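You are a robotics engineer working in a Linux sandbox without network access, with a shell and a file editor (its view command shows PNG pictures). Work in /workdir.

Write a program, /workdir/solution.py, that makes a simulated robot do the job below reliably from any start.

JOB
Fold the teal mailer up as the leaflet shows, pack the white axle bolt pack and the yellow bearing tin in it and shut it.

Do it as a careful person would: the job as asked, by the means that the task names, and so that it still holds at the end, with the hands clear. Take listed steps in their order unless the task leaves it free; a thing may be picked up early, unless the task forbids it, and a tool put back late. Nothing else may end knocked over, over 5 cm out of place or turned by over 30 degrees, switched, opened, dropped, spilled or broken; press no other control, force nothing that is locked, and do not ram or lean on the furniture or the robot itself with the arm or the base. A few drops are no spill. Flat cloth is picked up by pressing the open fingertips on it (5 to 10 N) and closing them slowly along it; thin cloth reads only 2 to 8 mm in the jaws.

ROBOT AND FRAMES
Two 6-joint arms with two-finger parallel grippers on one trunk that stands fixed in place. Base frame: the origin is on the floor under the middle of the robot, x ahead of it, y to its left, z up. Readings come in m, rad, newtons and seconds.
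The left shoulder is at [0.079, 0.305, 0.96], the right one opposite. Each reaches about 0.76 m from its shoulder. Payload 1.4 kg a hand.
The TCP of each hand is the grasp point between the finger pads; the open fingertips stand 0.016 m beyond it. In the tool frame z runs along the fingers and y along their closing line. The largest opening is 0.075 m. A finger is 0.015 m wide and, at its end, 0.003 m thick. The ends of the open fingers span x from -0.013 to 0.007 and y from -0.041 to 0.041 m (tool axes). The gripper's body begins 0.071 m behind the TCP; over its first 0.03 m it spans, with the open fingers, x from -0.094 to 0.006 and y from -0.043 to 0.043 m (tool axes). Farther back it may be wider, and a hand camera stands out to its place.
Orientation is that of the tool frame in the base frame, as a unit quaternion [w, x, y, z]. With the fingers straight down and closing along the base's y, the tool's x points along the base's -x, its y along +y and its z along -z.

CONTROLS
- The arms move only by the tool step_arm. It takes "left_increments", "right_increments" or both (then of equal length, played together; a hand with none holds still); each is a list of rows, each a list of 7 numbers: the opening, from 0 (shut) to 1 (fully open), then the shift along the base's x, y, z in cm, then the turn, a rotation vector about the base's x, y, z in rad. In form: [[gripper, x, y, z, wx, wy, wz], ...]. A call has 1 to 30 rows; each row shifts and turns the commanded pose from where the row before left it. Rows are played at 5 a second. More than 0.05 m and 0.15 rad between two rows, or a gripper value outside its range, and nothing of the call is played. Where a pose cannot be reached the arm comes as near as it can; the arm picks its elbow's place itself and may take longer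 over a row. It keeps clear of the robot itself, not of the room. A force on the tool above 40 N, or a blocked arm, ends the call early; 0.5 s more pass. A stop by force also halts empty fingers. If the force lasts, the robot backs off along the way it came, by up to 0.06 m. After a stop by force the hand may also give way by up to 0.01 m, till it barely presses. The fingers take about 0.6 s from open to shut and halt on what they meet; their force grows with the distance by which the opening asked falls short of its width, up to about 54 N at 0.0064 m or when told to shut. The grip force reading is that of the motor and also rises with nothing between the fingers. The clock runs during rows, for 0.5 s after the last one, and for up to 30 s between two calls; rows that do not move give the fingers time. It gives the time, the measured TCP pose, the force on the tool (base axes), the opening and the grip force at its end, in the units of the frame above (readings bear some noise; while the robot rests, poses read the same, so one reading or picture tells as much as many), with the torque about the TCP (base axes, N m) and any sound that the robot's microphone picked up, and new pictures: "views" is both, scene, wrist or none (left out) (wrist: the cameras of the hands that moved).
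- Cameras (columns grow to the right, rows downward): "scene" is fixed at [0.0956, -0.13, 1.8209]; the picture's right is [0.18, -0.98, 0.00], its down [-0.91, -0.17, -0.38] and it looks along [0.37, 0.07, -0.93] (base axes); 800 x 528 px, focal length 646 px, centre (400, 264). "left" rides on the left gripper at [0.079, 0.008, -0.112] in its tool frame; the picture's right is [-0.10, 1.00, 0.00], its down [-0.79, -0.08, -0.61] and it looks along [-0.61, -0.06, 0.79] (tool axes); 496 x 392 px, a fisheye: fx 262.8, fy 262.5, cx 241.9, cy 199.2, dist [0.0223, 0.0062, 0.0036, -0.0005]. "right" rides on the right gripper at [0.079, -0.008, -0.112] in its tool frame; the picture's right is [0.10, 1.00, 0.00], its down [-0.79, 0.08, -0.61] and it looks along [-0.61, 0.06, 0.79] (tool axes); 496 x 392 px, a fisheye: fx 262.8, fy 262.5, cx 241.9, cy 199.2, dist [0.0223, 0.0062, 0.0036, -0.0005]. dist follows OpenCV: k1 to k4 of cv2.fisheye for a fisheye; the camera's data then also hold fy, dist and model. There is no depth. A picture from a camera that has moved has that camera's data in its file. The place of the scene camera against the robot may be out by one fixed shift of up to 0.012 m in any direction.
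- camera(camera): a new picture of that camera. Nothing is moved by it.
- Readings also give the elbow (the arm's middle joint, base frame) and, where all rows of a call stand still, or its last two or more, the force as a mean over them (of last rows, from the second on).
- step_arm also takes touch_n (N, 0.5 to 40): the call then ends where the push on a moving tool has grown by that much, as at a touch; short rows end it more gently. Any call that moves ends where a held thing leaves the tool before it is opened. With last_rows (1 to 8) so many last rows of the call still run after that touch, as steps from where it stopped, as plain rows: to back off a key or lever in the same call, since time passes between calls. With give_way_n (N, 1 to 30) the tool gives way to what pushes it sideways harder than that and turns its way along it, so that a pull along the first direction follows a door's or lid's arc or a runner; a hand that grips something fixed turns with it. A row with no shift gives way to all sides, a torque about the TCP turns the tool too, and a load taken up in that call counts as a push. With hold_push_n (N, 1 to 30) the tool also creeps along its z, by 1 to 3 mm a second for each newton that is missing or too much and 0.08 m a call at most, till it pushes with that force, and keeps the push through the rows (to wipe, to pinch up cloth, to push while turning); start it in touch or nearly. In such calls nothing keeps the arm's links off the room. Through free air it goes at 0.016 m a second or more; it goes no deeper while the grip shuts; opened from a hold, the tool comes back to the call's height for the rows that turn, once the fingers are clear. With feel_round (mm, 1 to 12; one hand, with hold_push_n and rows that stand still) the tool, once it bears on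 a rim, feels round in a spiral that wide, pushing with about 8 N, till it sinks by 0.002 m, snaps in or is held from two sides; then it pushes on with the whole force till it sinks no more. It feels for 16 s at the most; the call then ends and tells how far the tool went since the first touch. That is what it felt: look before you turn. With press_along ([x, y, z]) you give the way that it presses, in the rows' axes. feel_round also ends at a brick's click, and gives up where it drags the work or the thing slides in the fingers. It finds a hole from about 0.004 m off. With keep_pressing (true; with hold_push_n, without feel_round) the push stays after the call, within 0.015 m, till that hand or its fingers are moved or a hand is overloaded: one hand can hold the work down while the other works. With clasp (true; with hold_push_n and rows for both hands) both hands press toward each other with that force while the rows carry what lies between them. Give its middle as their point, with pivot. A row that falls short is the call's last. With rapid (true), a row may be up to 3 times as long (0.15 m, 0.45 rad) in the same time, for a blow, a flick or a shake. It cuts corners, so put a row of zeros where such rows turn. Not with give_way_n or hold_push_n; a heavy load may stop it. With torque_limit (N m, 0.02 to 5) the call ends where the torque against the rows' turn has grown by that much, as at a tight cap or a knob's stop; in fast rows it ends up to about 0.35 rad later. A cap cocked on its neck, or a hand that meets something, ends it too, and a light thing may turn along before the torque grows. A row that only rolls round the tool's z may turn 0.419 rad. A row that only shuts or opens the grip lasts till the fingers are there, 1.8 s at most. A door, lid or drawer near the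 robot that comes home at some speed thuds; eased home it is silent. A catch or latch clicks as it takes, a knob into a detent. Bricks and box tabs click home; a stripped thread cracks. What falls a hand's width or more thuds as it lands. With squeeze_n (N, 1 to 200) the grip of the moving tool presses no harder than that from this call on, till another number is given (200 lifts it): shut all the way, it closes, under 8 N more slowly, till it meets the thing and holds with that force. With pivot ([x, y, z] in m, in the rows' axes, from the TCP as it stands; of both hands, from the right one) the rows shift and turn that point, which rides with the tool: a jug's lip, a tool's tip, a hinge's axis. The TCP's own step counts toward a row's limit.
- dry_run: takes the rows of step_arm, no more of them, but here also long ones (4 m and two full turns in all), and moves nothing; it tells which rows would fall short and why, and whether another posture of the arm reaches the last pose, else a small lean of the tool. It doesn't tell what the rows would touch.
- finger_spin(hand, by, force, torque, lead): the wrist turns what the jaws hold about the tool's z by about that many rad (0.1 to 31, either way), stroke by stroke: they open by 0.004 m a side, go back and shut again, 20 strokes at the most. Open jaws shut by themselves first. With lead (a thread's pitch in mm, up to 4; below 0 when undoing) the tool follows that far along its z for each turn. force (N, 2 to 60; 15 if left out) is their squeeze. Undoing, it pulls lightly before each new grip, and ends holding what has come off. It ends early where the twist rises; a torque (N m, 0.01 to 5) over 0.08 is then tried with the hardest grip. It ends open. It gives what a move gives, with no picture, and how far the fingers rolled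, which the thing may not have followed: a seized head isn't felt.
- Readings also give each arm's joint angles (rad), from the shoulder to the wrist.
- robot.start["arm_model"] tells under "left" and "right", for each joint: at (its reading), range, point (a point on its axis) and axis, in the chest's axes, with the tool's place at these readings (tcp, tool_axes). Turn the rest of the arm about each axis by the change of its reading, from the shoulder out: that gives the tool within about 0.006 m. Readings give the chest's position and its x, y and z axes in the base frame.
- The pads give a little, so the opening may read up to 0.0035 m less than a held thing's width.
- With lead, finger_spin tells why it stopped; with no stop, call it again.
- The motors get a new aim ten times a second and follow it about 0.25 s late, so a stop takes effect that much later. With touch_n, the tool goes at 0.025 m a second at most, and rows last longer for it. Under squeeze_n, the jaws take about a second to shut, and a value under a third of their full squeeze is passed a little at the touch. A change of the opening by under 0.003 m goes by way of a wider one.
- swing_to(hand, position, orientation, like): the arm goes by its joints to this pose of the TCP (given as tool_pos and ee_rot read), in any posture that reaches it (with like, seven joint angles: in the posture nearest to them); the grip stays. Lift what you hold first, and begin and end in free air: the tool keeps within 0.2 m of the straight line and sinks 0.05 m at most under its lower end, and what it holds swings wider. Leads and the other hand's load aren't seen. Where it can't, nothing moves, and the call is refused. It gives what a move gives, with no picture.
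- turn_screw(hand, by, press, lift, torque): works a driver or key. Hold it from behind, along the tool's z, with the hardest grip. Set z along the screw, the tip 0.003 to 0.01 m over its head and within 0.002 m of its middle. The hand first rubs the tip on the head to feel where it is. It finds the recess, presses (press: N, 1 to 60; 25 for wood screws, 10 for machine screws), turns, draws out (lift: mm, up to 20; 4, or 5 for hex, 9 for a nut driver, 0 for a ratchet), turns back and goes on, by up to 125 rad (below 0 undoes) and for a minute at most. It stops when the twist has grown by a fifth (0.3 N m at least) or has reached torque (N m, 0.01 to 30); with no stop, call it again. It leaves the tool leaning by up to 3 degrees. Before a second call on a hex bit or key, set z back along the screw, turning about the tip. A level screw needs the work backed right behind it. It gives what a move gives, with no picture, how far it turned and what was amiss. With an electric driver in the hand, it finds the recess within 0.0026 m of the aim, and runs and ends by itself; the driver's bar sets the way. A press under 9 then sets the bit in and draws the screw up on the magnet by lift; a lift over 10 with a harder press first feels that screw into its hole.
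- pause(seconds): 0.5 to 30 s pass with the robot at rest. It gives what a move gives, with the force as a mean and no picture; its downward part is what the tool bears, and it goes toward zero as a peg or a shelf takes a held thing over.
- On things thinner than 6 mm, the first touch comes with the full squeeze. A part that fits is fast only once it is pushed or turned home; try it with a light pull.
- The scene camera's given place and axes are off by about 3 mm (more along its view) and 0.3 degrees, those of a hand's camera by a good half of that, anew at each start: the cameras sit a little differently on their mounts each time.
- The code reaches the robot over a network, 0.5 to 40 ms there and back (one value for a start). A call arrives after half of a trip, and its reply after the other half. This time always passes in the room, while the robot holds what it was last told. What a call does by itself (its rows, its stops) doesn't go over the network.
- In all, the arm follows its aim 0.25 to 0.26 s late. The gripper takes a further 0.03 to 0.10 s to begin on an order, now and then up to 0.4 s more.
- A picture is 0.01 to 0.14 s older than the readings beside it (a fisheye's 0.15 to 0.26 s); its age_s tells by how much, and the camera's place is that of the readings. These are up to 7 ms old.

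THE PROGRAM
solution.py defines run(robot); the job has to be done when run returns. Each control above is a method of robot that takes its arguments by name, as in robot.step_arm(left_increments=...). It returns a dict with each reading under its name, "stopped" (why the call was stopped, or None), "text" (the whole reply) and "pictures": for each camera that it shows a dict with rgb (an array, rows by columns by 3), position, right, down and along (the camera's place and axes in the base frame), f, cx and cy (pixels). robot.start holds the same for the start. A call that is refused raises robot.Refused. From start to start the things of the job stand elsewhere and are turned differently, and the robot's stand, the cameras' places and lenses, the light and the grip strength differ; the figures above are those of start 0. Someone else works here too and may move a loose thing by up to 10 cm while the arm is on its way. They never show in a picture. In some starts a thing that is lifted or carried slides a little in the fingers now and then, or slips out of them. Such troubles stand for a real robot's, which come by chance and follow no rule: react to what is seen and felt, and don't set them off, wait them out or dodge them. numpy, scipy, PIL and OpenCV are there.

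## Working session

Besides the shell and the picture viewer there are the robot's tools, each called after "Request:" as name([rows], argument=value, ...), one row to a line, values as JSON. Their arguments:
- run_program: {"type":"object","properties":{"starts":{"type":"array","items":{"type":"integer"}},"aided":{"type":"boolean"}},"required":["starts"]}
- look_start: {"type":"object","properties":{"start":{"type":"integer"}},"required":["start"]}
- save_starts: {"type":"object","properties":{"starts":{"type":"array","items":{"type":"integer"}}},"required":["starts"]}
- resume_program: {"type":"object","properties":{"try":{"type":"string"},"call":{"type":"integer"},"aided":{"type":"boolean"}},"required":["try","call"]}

Start 0 reads:
time: 0.0
left_tool_pos: [0.3075, 0.3795, 0.9501]
left_ee_rot: [-0.002, -0.001, 1.0, 0.005]
left_force: [0.4, -1.2, -0.7]
left_moment: [0.04, 0.0, 0.03]
left_width: 0.075
left_gripper_force: 0.0
left_joint angles: [-0.26, 0.122, 0.0, 1.815, 1.206, 1.583, -0.258]
left_elbow: [0.1127, 0.3153, 1.2229]
right_tool_pos: [0.2279, -0.6068, 0.9526]
right_ee_rot: [-0.002, 0.001, 1.0, -0.006]
right_force: [-0.3, 0.6, 0.0]
right_moment: [-0.02, 0.02, 0.01]
right_width: 0.0748
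right_gripper_force: 0.1
right_joint angles: [-0.962, 0.384, 0.0, 1.475, 1.276, 1.581, -0.96]
right_elbow: [0.1295, -0.3998, 1.2044]
chest position: [0.0, -0.0001, 0.9601]
chest axes: [[1.0, 0.0, 0.0], [0.0, 1.0, 0.0], [0.0, 0.0, 1.0]]
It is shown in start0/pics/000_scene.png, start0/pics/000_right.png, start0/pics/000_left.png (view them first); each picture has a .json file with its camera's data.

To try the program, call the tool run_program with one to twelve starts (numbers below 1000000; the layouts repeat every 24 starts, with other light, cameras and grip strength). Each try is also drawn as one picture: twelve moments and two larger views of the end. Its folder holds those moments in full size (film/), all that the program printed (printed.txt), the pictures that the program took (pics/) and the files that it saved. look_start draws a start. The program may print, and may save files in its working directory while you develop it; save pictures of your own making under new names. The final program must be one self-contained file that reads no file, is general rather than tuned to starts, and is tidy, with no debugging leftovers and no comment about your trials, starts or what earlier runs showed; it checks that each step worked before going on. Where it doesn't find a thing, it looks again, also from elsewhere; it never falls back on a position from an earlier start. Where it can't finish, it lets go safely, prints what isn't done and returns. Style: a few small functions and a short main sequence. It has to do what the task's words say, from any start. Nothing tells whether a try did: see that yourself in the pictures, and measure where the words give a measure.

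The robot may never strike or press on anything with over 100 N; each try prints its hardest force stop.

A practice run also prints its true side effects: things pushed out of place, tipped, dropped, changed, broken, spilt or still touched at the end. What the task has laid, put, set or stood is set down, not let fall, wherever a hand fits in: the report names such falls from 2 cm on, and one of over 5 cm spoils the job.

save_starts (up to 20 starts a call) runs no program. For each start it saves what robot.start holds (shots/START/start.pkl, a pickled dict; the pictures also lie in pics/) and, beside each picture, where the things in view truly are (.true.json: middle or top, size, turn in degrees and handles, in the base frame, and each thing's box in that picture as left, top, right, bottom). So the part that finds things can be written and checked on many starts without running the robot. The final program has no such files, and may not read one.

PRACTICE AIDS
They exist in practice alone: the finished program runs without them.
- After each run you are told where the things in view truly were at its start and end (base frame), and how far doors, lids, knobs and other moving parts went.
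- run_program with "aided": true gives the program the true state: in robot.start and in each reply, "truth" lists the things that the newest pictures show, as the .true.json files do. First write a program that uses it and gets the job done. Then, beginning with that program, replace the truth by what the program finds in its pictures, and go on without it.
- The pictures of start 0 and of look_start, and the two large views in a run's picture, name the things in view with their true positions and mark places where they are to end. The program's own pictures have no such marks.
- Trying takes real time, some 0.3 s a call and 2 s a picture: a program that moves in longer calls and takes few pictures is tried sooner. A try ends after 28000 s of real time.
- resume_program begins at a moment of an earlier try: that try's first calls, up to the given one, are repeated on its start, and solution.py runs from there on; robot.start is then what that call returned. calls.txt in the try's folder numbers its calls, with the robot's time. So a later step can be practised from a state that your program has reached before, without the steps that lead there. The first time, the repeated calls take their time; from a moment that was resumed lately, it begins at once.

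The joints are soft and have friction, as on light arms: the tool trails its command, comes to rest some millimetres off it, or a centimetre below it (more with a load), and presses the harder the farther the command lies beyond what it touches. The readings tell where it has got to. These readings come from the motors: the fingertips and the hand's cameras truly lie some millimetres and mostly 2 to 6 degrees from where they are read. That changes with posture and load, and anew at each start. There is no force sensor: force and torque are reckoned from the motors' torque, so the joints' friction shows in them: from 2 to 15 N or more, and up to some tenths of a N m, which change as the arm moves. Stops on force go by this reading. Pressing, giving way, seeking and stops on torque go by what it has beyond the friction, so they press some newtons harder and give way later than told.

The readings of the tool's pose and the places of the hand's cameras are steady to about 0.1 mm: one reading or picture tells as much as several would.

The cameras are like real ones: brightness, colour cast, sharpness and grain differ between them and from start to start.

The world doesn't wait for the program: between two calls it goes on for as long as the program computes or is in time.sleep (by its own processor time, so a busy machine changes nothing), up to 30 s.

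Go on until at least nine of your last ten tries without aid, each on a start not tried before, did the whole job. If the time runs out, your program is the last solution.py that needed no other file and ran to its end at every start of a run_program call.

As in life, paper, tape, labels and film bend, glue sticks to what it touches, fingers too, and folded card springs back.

```bash
cd /workdir; ls -laR . | head -50; cat start0/pics/*.json; nproc; free -g
```

```text
.:
total 16
drwxr-xr-x  4 agent agent 4096 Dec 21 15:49 .
drwxr-xr-x 22 root  root  4096 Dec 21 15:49 ..
drwxr-xr-x  2 agent agent 4096 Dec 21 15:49 pics
drwxr-xr-x  3 agent agent 4096 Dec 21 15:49 start0

./pics:
total 8
drwxr-xr-x 2 agent agent 4096 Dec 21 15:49 .
drwxr-xr-x 4 agent agent 4096 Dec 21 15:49 ..

./start0:
total 12
drwxr-xr-x 3 agent agent 4096 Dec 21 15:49 .
drwxr-xr-x 4 agent agent 4096 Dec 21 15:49 ..
drwxr-xr-x 2 agent agent 4096 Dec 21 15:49 pics

./start0/pics:
total 1008
drwxr-xr-x 2 agent agent   4096 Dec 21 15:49 .
drwxr-xr-x 3 agent agent   4096 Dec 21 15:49 ..
-rw-r--r-- 1 agent agent    275 Jan  1  1970 000_left.json
-rw-r--r-- 1 agent agent 238599 Jan  1  1970 000_left.png
-rw-r--r-- 1 agent agent    274 Jan  1  1970 000_right.json
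-rw-r--r-- 1 agent agent 235102 Jan  1  1970 000_right.png
-rw-r--r-- 1 agent agent    196 Jan  1  1970 000_scene.json
-rw-r--r-- 1 agent agent 531212 Jan  1  1970 000_scene.png
{"position": [0.2283, 0.3851, 1.0623], "right": [0.0975, 0.9952, 0.0107], "down": [0.7898, -0.0839, 0.6076], "along": [0.6056, -0.0508, -0.7942], "f": 262.8, "cx": 241.9, "cy": 199.2, "fy": 262.5, "dist": [0.0223, 0.0062, 0.0036, -0.0005], "model": "fisheye", "age_s": 0.192}{"position": [0.1489, -0.614, 1.0647], "right": [-0.0945, 0.9954, -0.0119], "down": [0.7896, 0.0823, 0.608], "along": [0.6062, 0.0481, -0.7939], "f": 262.8, "cx": 241.9, "cy": 199.2, "fy": 262.5, "dist": [0.0223, 0.0062, 0.0036, -0.0005], "model": "fisheye", "age_s": 0.194}{"position": [0.0956, -0.13, 1.8209], "right": [0.1813, -0.9834, 0.0], "down": [-0.9111, -0.168, -0.3763], "along": [0.3701, 0.0682, -0.9265], "f": 645.9, "cx": 400.0, "cy": 264.0, "age_s": 0.045}2
               total        used        free      shared  buff/cache   available
Mem:               3           0           3           0           0           3
Swap:              0           0           0
```

View /workdir/start0/pics/000_scene.png

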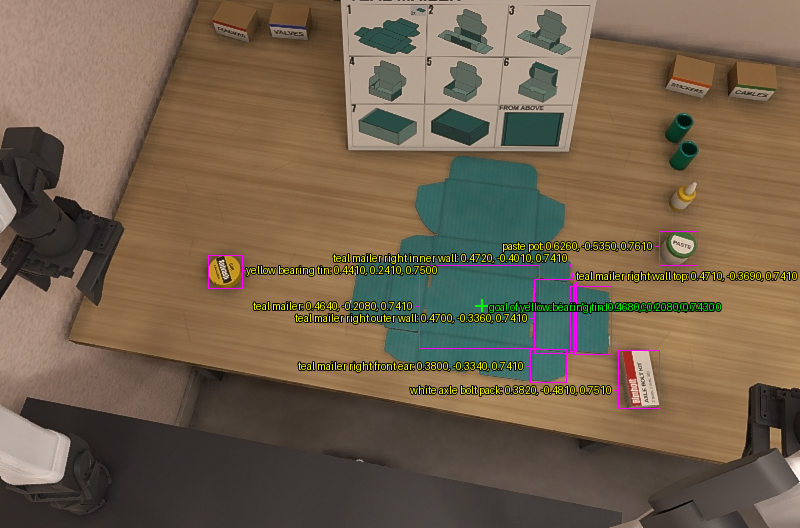

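View /workdir/start0/pics/000_right.png

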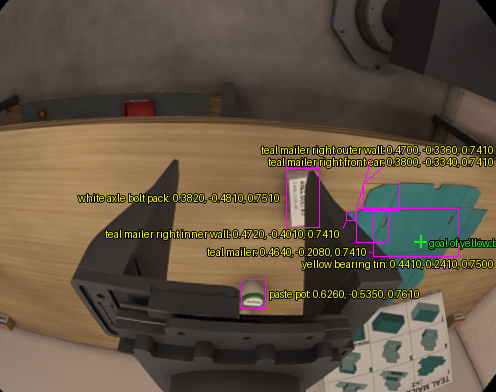

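View /workdir/start0/pics/000_left.png

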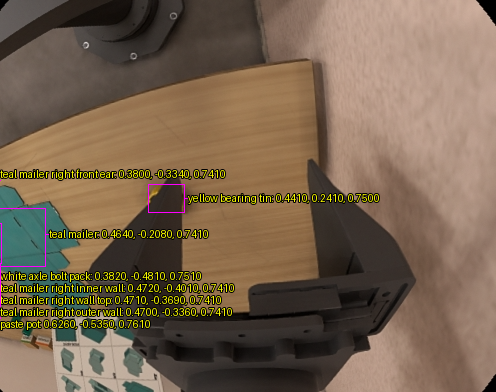

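Request:
save_starts(starts=[0,1,2,3,4,5,6,7,8,9,10,11])

```text
shots/0: start.pkl, pics/000_scene.true.json, pics/000_right.true.json, pics/000_left.true.json
shots/1: start.pkl, pics/000_scene.true.json, pics/000_right.true.json, pics/000_left.true.json
shots/2: start.pkl, pics/000_scene.true.json, pics/000_right.true.json, pics/000_left.true.json
shots/3: start.pkl, pics/000_scene.true.json, pics/000_right.true.json, pics/000_left.true.json
shots/4: start.pkl, pics/000_scene.true.json, pics/000_right.true.json, pics/000_left.true.json
shots/5: start.pkl, pics/000_scene.true.json, pics/000_right.true.json, pics/000_left.true.json
shots/6: start.pkl, pics/000_scene.true.json, pics/000_right.true.json, pics/000_left.true.json
shots/7: start.pkl, pics/000_scene.true.json, pics/000_right.true.json, pics/000_left.true.json
shots/8: start.pkl, pics/000_scene.true.json, pics/000_right.true.json, pics/000_left.true.json
shots/9: start.pkl, pics/000_scene.true.json, pics/000_right.true.json, pics/000_left.true.json
shots/10: start.pkl, pics/000_scene.true.json, pics/000_right.true.json, pics/000_left.true.json
shots/11: start.pkl, pics/000_scene.true.json, pics/000_right.true.json, pics/000_left.true.json
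```

```bash
cd /workdir; ls -R shots | head -30; cat shots/0/pics/*scene.true.json; python3 -c "
import pickle
d=pickle.load(open('shots/0/start.pkl','rb'))
for k,v in d.items():
    if k!='pictures': print(k,':',v)
"; python3 -V; pip list 2>/dev/null
```

```text
shots:
0
1
10
11
2
3
4
5
6
7
8
9

shots/0:
pics
start.pkl

shots/0/pics:
000_left.json
000_left.png
000_left.true.json
000_right.json
000_right.png
000_right.true.json
000_scene.json
000_scene.png
000_scene.true.json

shots/1:
{"time_s": 0.0, "things": [{"name": "teal mailer", "centre": [0.464, -0.208, 0.741], "size": [0.196, 0.123, 0.003], "yaw": -88.0, "tilt": 0, "foot_top_z": [0.74, 0.743], "box": [419, 265, 539, 348]}, {"name": "white axle bolt pack", "centre": [0.382, -0.481, 0.751], "size": [0.09, 0.044, 0.022], "yaw": 13.0, "tilt": 0, "foot_top_z": [0.74, 0.762], "box": [618, 350, 659, 408]}, {"name": "teal mailer inside", "top": [0.468, -0.208, 0.743], "size": [0.152, 0.096], "yaw": -88.0}, {"name": "yellow bearing tin", "centre": [0.441, 0.241, 0.75], "size": [0.055, 0.055, 0.021], "yaw": -148.0, "tilt": 0, "foot_top_z": [0.74, 0.761], "box": [208, 255, 242, 288]}, {"name": "teal mailer right front ear", "centre": [0.38, -0.334, 0.741], "handles": [[0.384, -0.356, 0.741]], "moves": "turns", "axis": [-1.0, -0.04, 0.0], "pivot": [0.377, -0.306, 0.741], "now": -0.0, "shut_open": [90.0, 0.0], "box": [530, 349, 566, 382]}, {"name": "teal mailer right inner wall", "centre": [0.472, -0.401, 0.741], "handles": [[0.473, -0.422, 0.741]], "moves": "turns", "axis": [-1.0, -0.04, 0.0], "pivot": [0.471, -0.372, 0.741], "now": 0.0, "shut_open": [90.0, 0.0], "box": [574, 286, 611, 354]}, {"name": "teal mailer right wall top", "centre": [0.471, -0.369, 0.741], "moves": "turns", "axis": [-1.0, -0.04, 0.0], "pivot": [0.471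, -0.365, 0.741], "now": 0.0, "shut_open": [90.0, 0.0], "box": [570, 286, 576, 351]}, {"name": "teal mailer right outer wall", "centre": [0.47, -0.336, 0.741], "moves": "turns", "axis": [-1.0, -0.04, 0.0], "pivot": [0.468, -0.306, 0.741], "now": 0.0, "shut_open": [90.0, 0.0], "box": [534, 279, 573, 353]}, {"name": "paste pot", "centre": [0.626, -0.535, 0.761], "size": [0.049, 0.049, 0.042], "yaw": -100.0, "tilt": 0, "foot_top_z": [0.74, 0.782], "box": [659, 231, 697, 265]}]}stopped : None
text : time: 0.0
left_tool_pos: [0.3075, 0.3795, 0.9501]
left_ee_rot: [-0.002, -0.001, 1.0, 0.005]
left_force: [0.4, -1.2, -0.7]
left_moment: [0.04, 0.0, 0.03]
left_width: 0.075
left_gripper_force: 0.0
left_joint angles: [-0.26, 0.122, 0.0, 1.815, 1.206, 1.583, -0.258]
left_elbow: [0.1127, 0.3153, 1.2229]
right_tool_pos: [0.2279, -0.6068, 0.9526]
right_ee_rot: [-0.002, 0.001, 1.0, -0.006]
right_force: [-0.3, 0.6, 0.0]
right_moment: [-0.02, 0.02, 0.01]
right_width: 0.0748
right_gripper_force: 0.1
right_joint angles: [-0.962, 0.384, 0.0, 1.475, 1.276, 1.581, -0.96]
right_elbow: [0.1295, -0.3998, 1.2044]
chest position: [0.0, -0.0001, 0.9601]
chest axes: [[1.0, 0.0, 0.0], [0.0, 1.0, 0.0], [0.0, 0.0, 1.0]]
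time : 0.0
left_tool_pos : [0.3075, 0.3795, 0.9501]
left_ee_rot : [-0.002, -0.001, 1.0, 0.005]
left_force : [0.4, -1.2, -0.7]
left_moment : [0.04, 0.0, 0.03]
left_width : 0.075
left_gripper_force : 0.0
left_joint angles : [-0.26, 0.122, 0.0, 1.815, 1.206, 1.583, -0.258]
left_elbow : [0.1127, 0.3153, 1.2229]
right_tool_pos : [0.2279, -0.6068, 0.9526]
right_ee_rot : [-0.002, 0.001, 1.0, -0.006]
right_force : [-0.3, 0.6, 0.0]
right_moment : [-0.02, 0.02, 0.01]
right_width : 0.0748
right_gripper_force : 0.1
right_joint angles : [-0.962, 0.384, 0.0, 1.475, 1.276, 1.581, -0.96]
right_elbow : [0.1295, -0.3998, 1.2044]
chest position : [0.0, -0.0001, 0.9601]
chest axes : [[1.0, 0.0, 0.0], [0.0, 1.0, 0.0], [0.0, 0.0, 1.0]]
arm_model : {'left': {'at': [-0.2597, 0.12252, 0.0, 1.81497, 1.2055, 1.58232, -0.25848], 'range': [[-2.58309, 3.01942], [-1.53589, 2.05949], [0.0, 0.0], [0.03491, 3.05433], [-1.53589, 1.53589], [0.03491, 3.10669], [-2.05949, 2.05949]], 'point': [[0.06, 0.3, -0.0409], [0.0793, 0.3051, 0.0], [0.0793, 0.3051, 0.0], [0.1105, 0.3134, 0.262], [0.3523, 0.3776, 0.2302], [0.3904, 0.3878, 0.1561], [0.3521, 0.378, 0.1209]], 'axis': [[0.0, 0.0, -1.0], [-0.2567, 0.9665, 0.0], [0.0, 0.0, 0.0], [-0.2567, 0.9665, 0.0], [-0.2567, 0.9665, 0.0], [0.9665, 0.2567, -0.0014], [0.0043, -0.0108, 0.9999]], 'slides': [False, False, False, False, False, False, False], 'tcp': [0.3075, 0.3794, -0.0099], 'tool_axes': [[-1.0, -0.0012, 0.0043], [-0.0012, 0.9999, 0.0108], [-0.0043, 0.0108, -0.9999]]}, 'right': {'at': [-0.96168, 0.38415, 0.0, 1.47393, 1.27496, 1.58144, -0.95993], 'range': [[-2.58309, 3.01942], [-1.53589, 2.05949], [0.0, 0.0], [0.03491, 3.05433], [-1.53589, 1.53589], [0.03491, 3.10669], [-2.05949, 2.05949]], 'point': [[0.06, -0.3, -0.0409], [0.0715, -0.3164, 0.0], [0.0715, -0.3164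, 0.0], [0.1281, -0.3975, 0.2448], [0.2722, -0.6042, 0.2328], [0.2952, -0.6371, 0.1592], [0.2724, -0.6052, 0.1236]], 'axis': [[0.0, 0.0, 1.0], [0.8201, 0.5722, 0.0], [0.0, 0.0, 0.0], [0.8201, 0.5722, 0.0], [0.8201, 0.5722, 0.0], [-0.5722, 0.8201, -0.0084], [-0.0039, -0.013, -0.9999]], 'slides': [False, False, False, False, False, False, False], 'tcp': [0.2279, -0.6068, -0.0073], 'tool_axes': [[-1.0, 0.0017, 0.0039], [0.0017, 0.9999, -0.013], [-0.0039, -0.013, -0.9999]]}}
Python 3.13.15
```

Request:
save_starts(starts=[12,13,14,15,16,17,18,19,20,21,22,23])

```text
shots/12: start.pkl, pics/000_scene.true.json, pics/000_right.true.json, pics/000_left.true.json
shots/13: start.pkl, pics/000_scene.true.json, pics/000_right.true.json, pics/000_left.true.json
shots/14: start.pkl, pics/000_scene.true.json, pics/000_right.true.json, pics/000_left.true.json
shots/15: start.pkl, pics/000_scene.true.json, pics/000_right.true.json, pics/000_left.true.json
shots/16: start.pkl, pics/000_scene.true.json, pics/000_right.true.json, pics/000_left.true.json
shots/17: start.pkl, pics/000_scene.true.json, pics/000_right.true.json, pics/000_left.true.json
shots/18: start.pkl, pics/000_scene.true.json, pics/000_right.true.json, pics/000_left.true.json
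shots/19: start.pkl, pics/000_scene.true.json, pics/000_right.true.json, pics/000_left.true.json
shots/20: start.pkl, pics/000_scene.true.json, pics/000_right.true.json, pics/000_left.true.json
shots/21: start.pkl, pics/000_scene.true.json, pics/000_right.true.json, pics/000_left.true.json
shots/22: start.pkl, pics/000_scene.true.json, pics/000_right.true.json, pics/000_left.true.json
shots/23: start.pkl, pics/000_scene.true.json, pics/000_right.true.json, pics/000_left.true.json
```

```bash
cd /workdir; python3 -c "
import json
from PIL import Image
for s in range(24):
    d=json.load(open(f'shots/{s}/pics/000_scene.true.json'))
    print(s, [(t['name'],t.get('centre'),t.get('size'),t.get('yaw')) for t in d['things'] if 'size' in t])
for k in range(4):
    W=Image.new('RGB',(1600,528*3))
    for i in range(6):
        W.paste(Image.open(f'shots/{k*6+i}/pics/000_scene.png'),((i%2)*800,(i//2)*528))
    W.save(f'pics/m{k}.png')
im=Image.open('shots/0/pics/000_scene.png')
im.crop((330,0,630,400)).resize((1200,1600),Image.LANCZOS).save('pics/z0.png')
"
```

```text
0 [('teal mailer', [0.464, -0.208, 0.741], [0.196, 0.123, 0.003], -88.0), ('white axle bolt pack', [0.382, -0.481, 0.751], [0.09, 0.044, 0.022], 13.0), ('teal mailer inside', None, [0.152, 0.096], -88.0), ('yellow bearing tin', [0.441, 0.241, 0.75], [0.055, 0.055, 0.021], -148.0), ('paste pot', [0.626, -0.535, 0.761], [0.049, 0.049, 0.042], -100.0)]
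1 [('teal mailer', [0.412, -0.049, 0.741], [0.196, 0.123, 0.003], -120.0), ('white axle bolt pack', [0.381, -0.437, 0.751], [0.09, 0.044, 0.022], -165.0), ('teal mailer inside', None, [0.152, 0.096], -120.0), ('yellow bearing tin', [0.49, 0.273, 0.75], [0.055, 0.055, 0.021], -167.0)]
2 [('teal mailer', [0.376, 0.098, 0.741], [0.196, 0.123, 0.003], -113.0), ('white axle bolt pack', [0.557, -0.159, 0.751], [0.09, 0.044, 0.022], 22.0), ('teal mailer inside', None, [0.152, 0.096], -113.0), ('yellow bearing tin', [0.471, 0.331, 0.75], [0.055, 0.055, 0.021], -158.0), ('paste pot', [0.576, -0.435, 0.761], [0.049, 0.049, 0.042], -100.0)]
3 [('teal mailer', [0.503, 0.061, 0.741], [0.196, 0.123, 0.003], 168.0), ('white axle bolt pack', [0.374, -0.32, 0.751], [0.09, 0.044, 0.022], -26.0), ('teal mailer inside', None, [0.152, 0.096], 168.0), ('yellow bearing tin', [0.438, 0.344, 0.75], [0.055, 0.055, 0.021], -52.0)]
4 [('teal mailer', [0.408, -0.007, 0.741], [0.196, 0.123, 0.003], -87.0), ('white axle bolt pack', [0.44, -0.298, 0.751], [0.09, 0.044, 0.022], -17.0), ('teal mailer inside', None, [0.152, 0.096], -87.0), ('yellow bearing tin', [0.468, 0.393, 0.75], [0.055, 0.055, 0.021], 156.0)]
5 [('teal mailer', [0.401, 0.064, 0.741], [0.196, 0.123, 0.003], -75.0), ('white axle bolt pack', [0.302, -0.374, 0.751], [0.09, 0.044, 0.022], -42.0), ('teal mailer inside', None, [0.152, 0.096], -75.0), ('yellow bearing tin', [0.481, 0.37, 0.75], [0.055, 0.055, 0.021], -168.0)]
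6 [('teal mailer', [0.405, -0.028, 0.741], [0.196, 0.123, 0.003], -103.0), ('white axle bolt pack', [0.352, -0.374, 0.751], [0.09, 0.044, 0.022], -59.0), ('teal mailer inside', None, [0.152, 0.096], -103.0), ('yellow bearing tin', [0.458, 0.228, 0.75], [0.055, 0.055, 0.021], -31.0)]
7 [('teal mailer', [0.455, 0.002, 0.741], [0.196, 0.123, 0.003], -40.0), ('white axle bolt pack', [0.518, -0.286, 0.751], [0.09, 0.044, 0.022], -170.0), ('teal mailer inside', None, [0.152, 0.096], -40.0), ('yellow bearing tin', [0.342, 0.319, 0.75], [0.055, 0.055, 0.021], 63.0), ('paste pot', [0.626, -0.485, 0.761], [0.049, 0.049, 0.042], -100.0)]
8 [('teal mailer', [0.444, 0.015, 0.741], [0.196, 0.123, 0.003], -178.0), ('white axle bolt pack', [0.311, -0.257, 0.751], [0.09, 0.044, 0.022], -109.0), ('teal mailer inside', None, [0.152, 0.096], -178.0), ('yellow bearing tin', [0.414, 0.347, 0.75], [0.055, 0.055, 0.021], -84.0)]
9 [('teal mailer', [0.438, -0.069, 0.741], [0.196, 0.123, 0.003], -112.0), ('white axle bolt pack', [0.449, -0.402, 0.751], [0.09, 0.044, 0.022], -73.0), ('teal mailer inside', None, [0.152, 0.096], -112.0), ('yellow bearing tin', [0.535, 0.235, 0.75], [0.055, 0.055, 0.021], 67.0)]
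10 [('teal mailer', [0.496, -0.168, 0.741], [0.196, 0.123, 0.003], -22.0), ('white axle bolt pack', [0.459, -0.336, 0.751], [0.09, 0.044, 0.022], -126.0), ('teal mailer inside', None, [0.152, 0.096], -22.0), ('yellow bearing tin', [0.35, 0.033, 0.75], [0.055, 0.055, 0.021], 110.0)]
11 [('teal mailer', [0.416, 0.013, 0.741], [0.196, 0.123, 0.003], -59.0), ('white axle bolt pack', [0.354, -0.237, 0.751], [0.09, 0.044, 0.022], -150.0), ('teal mailer inside', None, [0.152, 0.096], -59.0), ('yellow bearing tin', [0.409, 0.446, 0.75], [0.055, 0.055, 0.021], 170.0)]
12 [('teal mailer', [0.444, -0.102, 0.741], [0.196, 0.123, 0.003], -40.0), ('white axle bolt pack', [0.454, -0.33, 0.751], [0.09, 0.044, 0.022], -134.0), ('teal mailer inside', None, [0.152, 0.096], -40.0), ('yellow bearing tin', [0.594, 0.246, 0.75], [0.055, 0.055, 0.021], 165.0)]
13 [('teal mailer', [0.459, 0.045, 0.741], [0.196, 0.123, 0.003], -95.0), ('white axle bolt pack', [0.505, -0.324, 0.751], [0.09, 0.044, 0.022], 34.0), ('teal mailer inside', None, [0.152, 0.096], -95.0), ('yellow bearing tin', [0.44, 0.318, 0.75], [0.055, 0.055, 0.021], -172.0)]
14 [('teal mailer', [0.456, -0.012, 0.741], [0.196, 0.123, 0.003], 130.0), ('white axle bolt pack', [0.491, -0.299, 0.751], [0.09, 0.044, 0.022], 10.0), ('teal mailer inside', None, [0.152, 0.096], 130.0), ('yellow bearing tin', [0.502, 0.314, 0.75], [0.055, 0.055, 0.021], -117.0)]
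15 [('teal mailer', [0.555, 0.056, 0.741], [0.196, 0.123, 0.003], 57.0), ('white axle bolt pack', [0.411, -0.368, 0.751], [0.09, 0.044, 0.022], 22.0), ('teal mailer inside', None, [0.152, 0.096], 57.0), ('yellow bearing tin', [0.419, 0.319, 0.75], [0.055, 0.055, 0.021], 92.0)]
16 [('teal mailer', [0.415, -0.007, 0.741], [0.196, 0.123, 0.003], -91.0), ('white axle bolt pack', [0.531, -0.309, 0.751], [0.09, 0.044, 0.022], -92.0), ('teal mailer inside', None, [0.152, 0.096], -91.0), ('yellow bearing tin', [0.551, 0.237, 0.75], [0.055, 0.055, 0.021], 142.0), ('paste pot', [0.576, -0.485, 0.761], [0.049, 0.049, 0.042], -100.0), ('lube dropper', [0.676, -0.49, 0.779], [0.029, 0.029, 0.078], 90.0)]
17 [('teal mailer', [0.435, -0.026, 0.741], [0.196, 0.123, 0.003], -84.0), ('white axle bolt pack', [0.382, -0.457, 0.751], [0.09, 0.044, 0.022], 125.0), ('teal mailer inside', None, [0.152, 0.096], -84.0), ('yellow bearing tin', [0.396, 0.294, 0.75], [0.055, 0.055, 0.021], -65.0), ('paste pot', [0.576, -0.485, 0.761], [0.049, 0.049, 0.042], -100.0), ('lube dropper', [0.676, -0.49, 0.779], [0.029, 0.029, 0.078], 90.0)]
18 [('teal mailer', [0.503, 0.051, 0.741], [0.196, 0.123, 0.003], -138.0), ('white axle bolt pack', [0.458, -0.333, 0.751], [0.09, 0.044, 0.022], 113.0), ('teal mailer inside', None, [0.152, 0.096], -138.0), ('yellow bearing tin', [0.552, 0.285, 0.75], [0.055, 0.055, 0.021], -50.0)]
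19 [('teal mailer', [0.441, -0.072, 0.741], [0.196, 0.123, 0.003], 31.0), ('white axle bolt pack', [0.31, -0.311, 0.751], [0.09, 0.044, 0.022], 17.0), ('teal mailer inside', None, [0.152, 0.096], 31.0), ('yellow bearing tin', [0.486, 0.287, 0.75], [0.055, 0.055, 0.021], -128.0)]
20 [('teal mailer', [0.413, -0.085, 0.741], [0.196, 0.123, 0.003], -124.0), ('white axle bolt pack', [0.431, -0.38, 0.751], [0.09, 0.044, 0.022], -166.0), ('teal mailer inside', None, [0.152, 0.096], -124.0), ('yellow bearing tin', [0.616, 0.332, 0.75], [0.055, 0.055, 0.021], -154.0)]
21 [('teal mailer', [0.376, -0.039, 0.741], [0.196, 0.123, 0.003], -112.0), ('white axle bolt pack', [0.619, -0.283, 0.751], [0.09, 0.044, 0.022], 136.0), ('teal mailer inside', None, [0.152, 0.096], -112.0), ('yellow bearing tin', [0.493, 0.261, 0.75], [0.055, 0.055, 0.021], 113.0), ('paste pot', [0.576, -0.485, 0.761], [0.049, 0.049, 0.042], -100.0)]
22 [('teal mailer', [0.38, -0.128, 0.741], [0.196, 0.123, 0.003], -66.0), ('white axle bolt pack', [0.332, -0.472, 0.751], [0.09, 0.044, 0.022], 141.0), ('teal mailer inside', None, [0.152, 0.096], -66.0), ('yellow bearing tin', [0.485, 0.183, 0.75], [0.055, 0.055, 0.021], -94.0)]
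23 [('teal mailer', [0.471, -0.057, 0.741], [0.196, 0.123, 0.003], -126.0), ('white axle bolt pack', [0.454, -0.407, 0.751], [0.09, 0.044, 0.022], -25.0), ('teal mailer inside', None, [0.152, 0.096], -126.0), ('yellow bearing tin', [0.507, 0.187, 0.75], [0.055, 0.055, 0.021], 114.0)]
```

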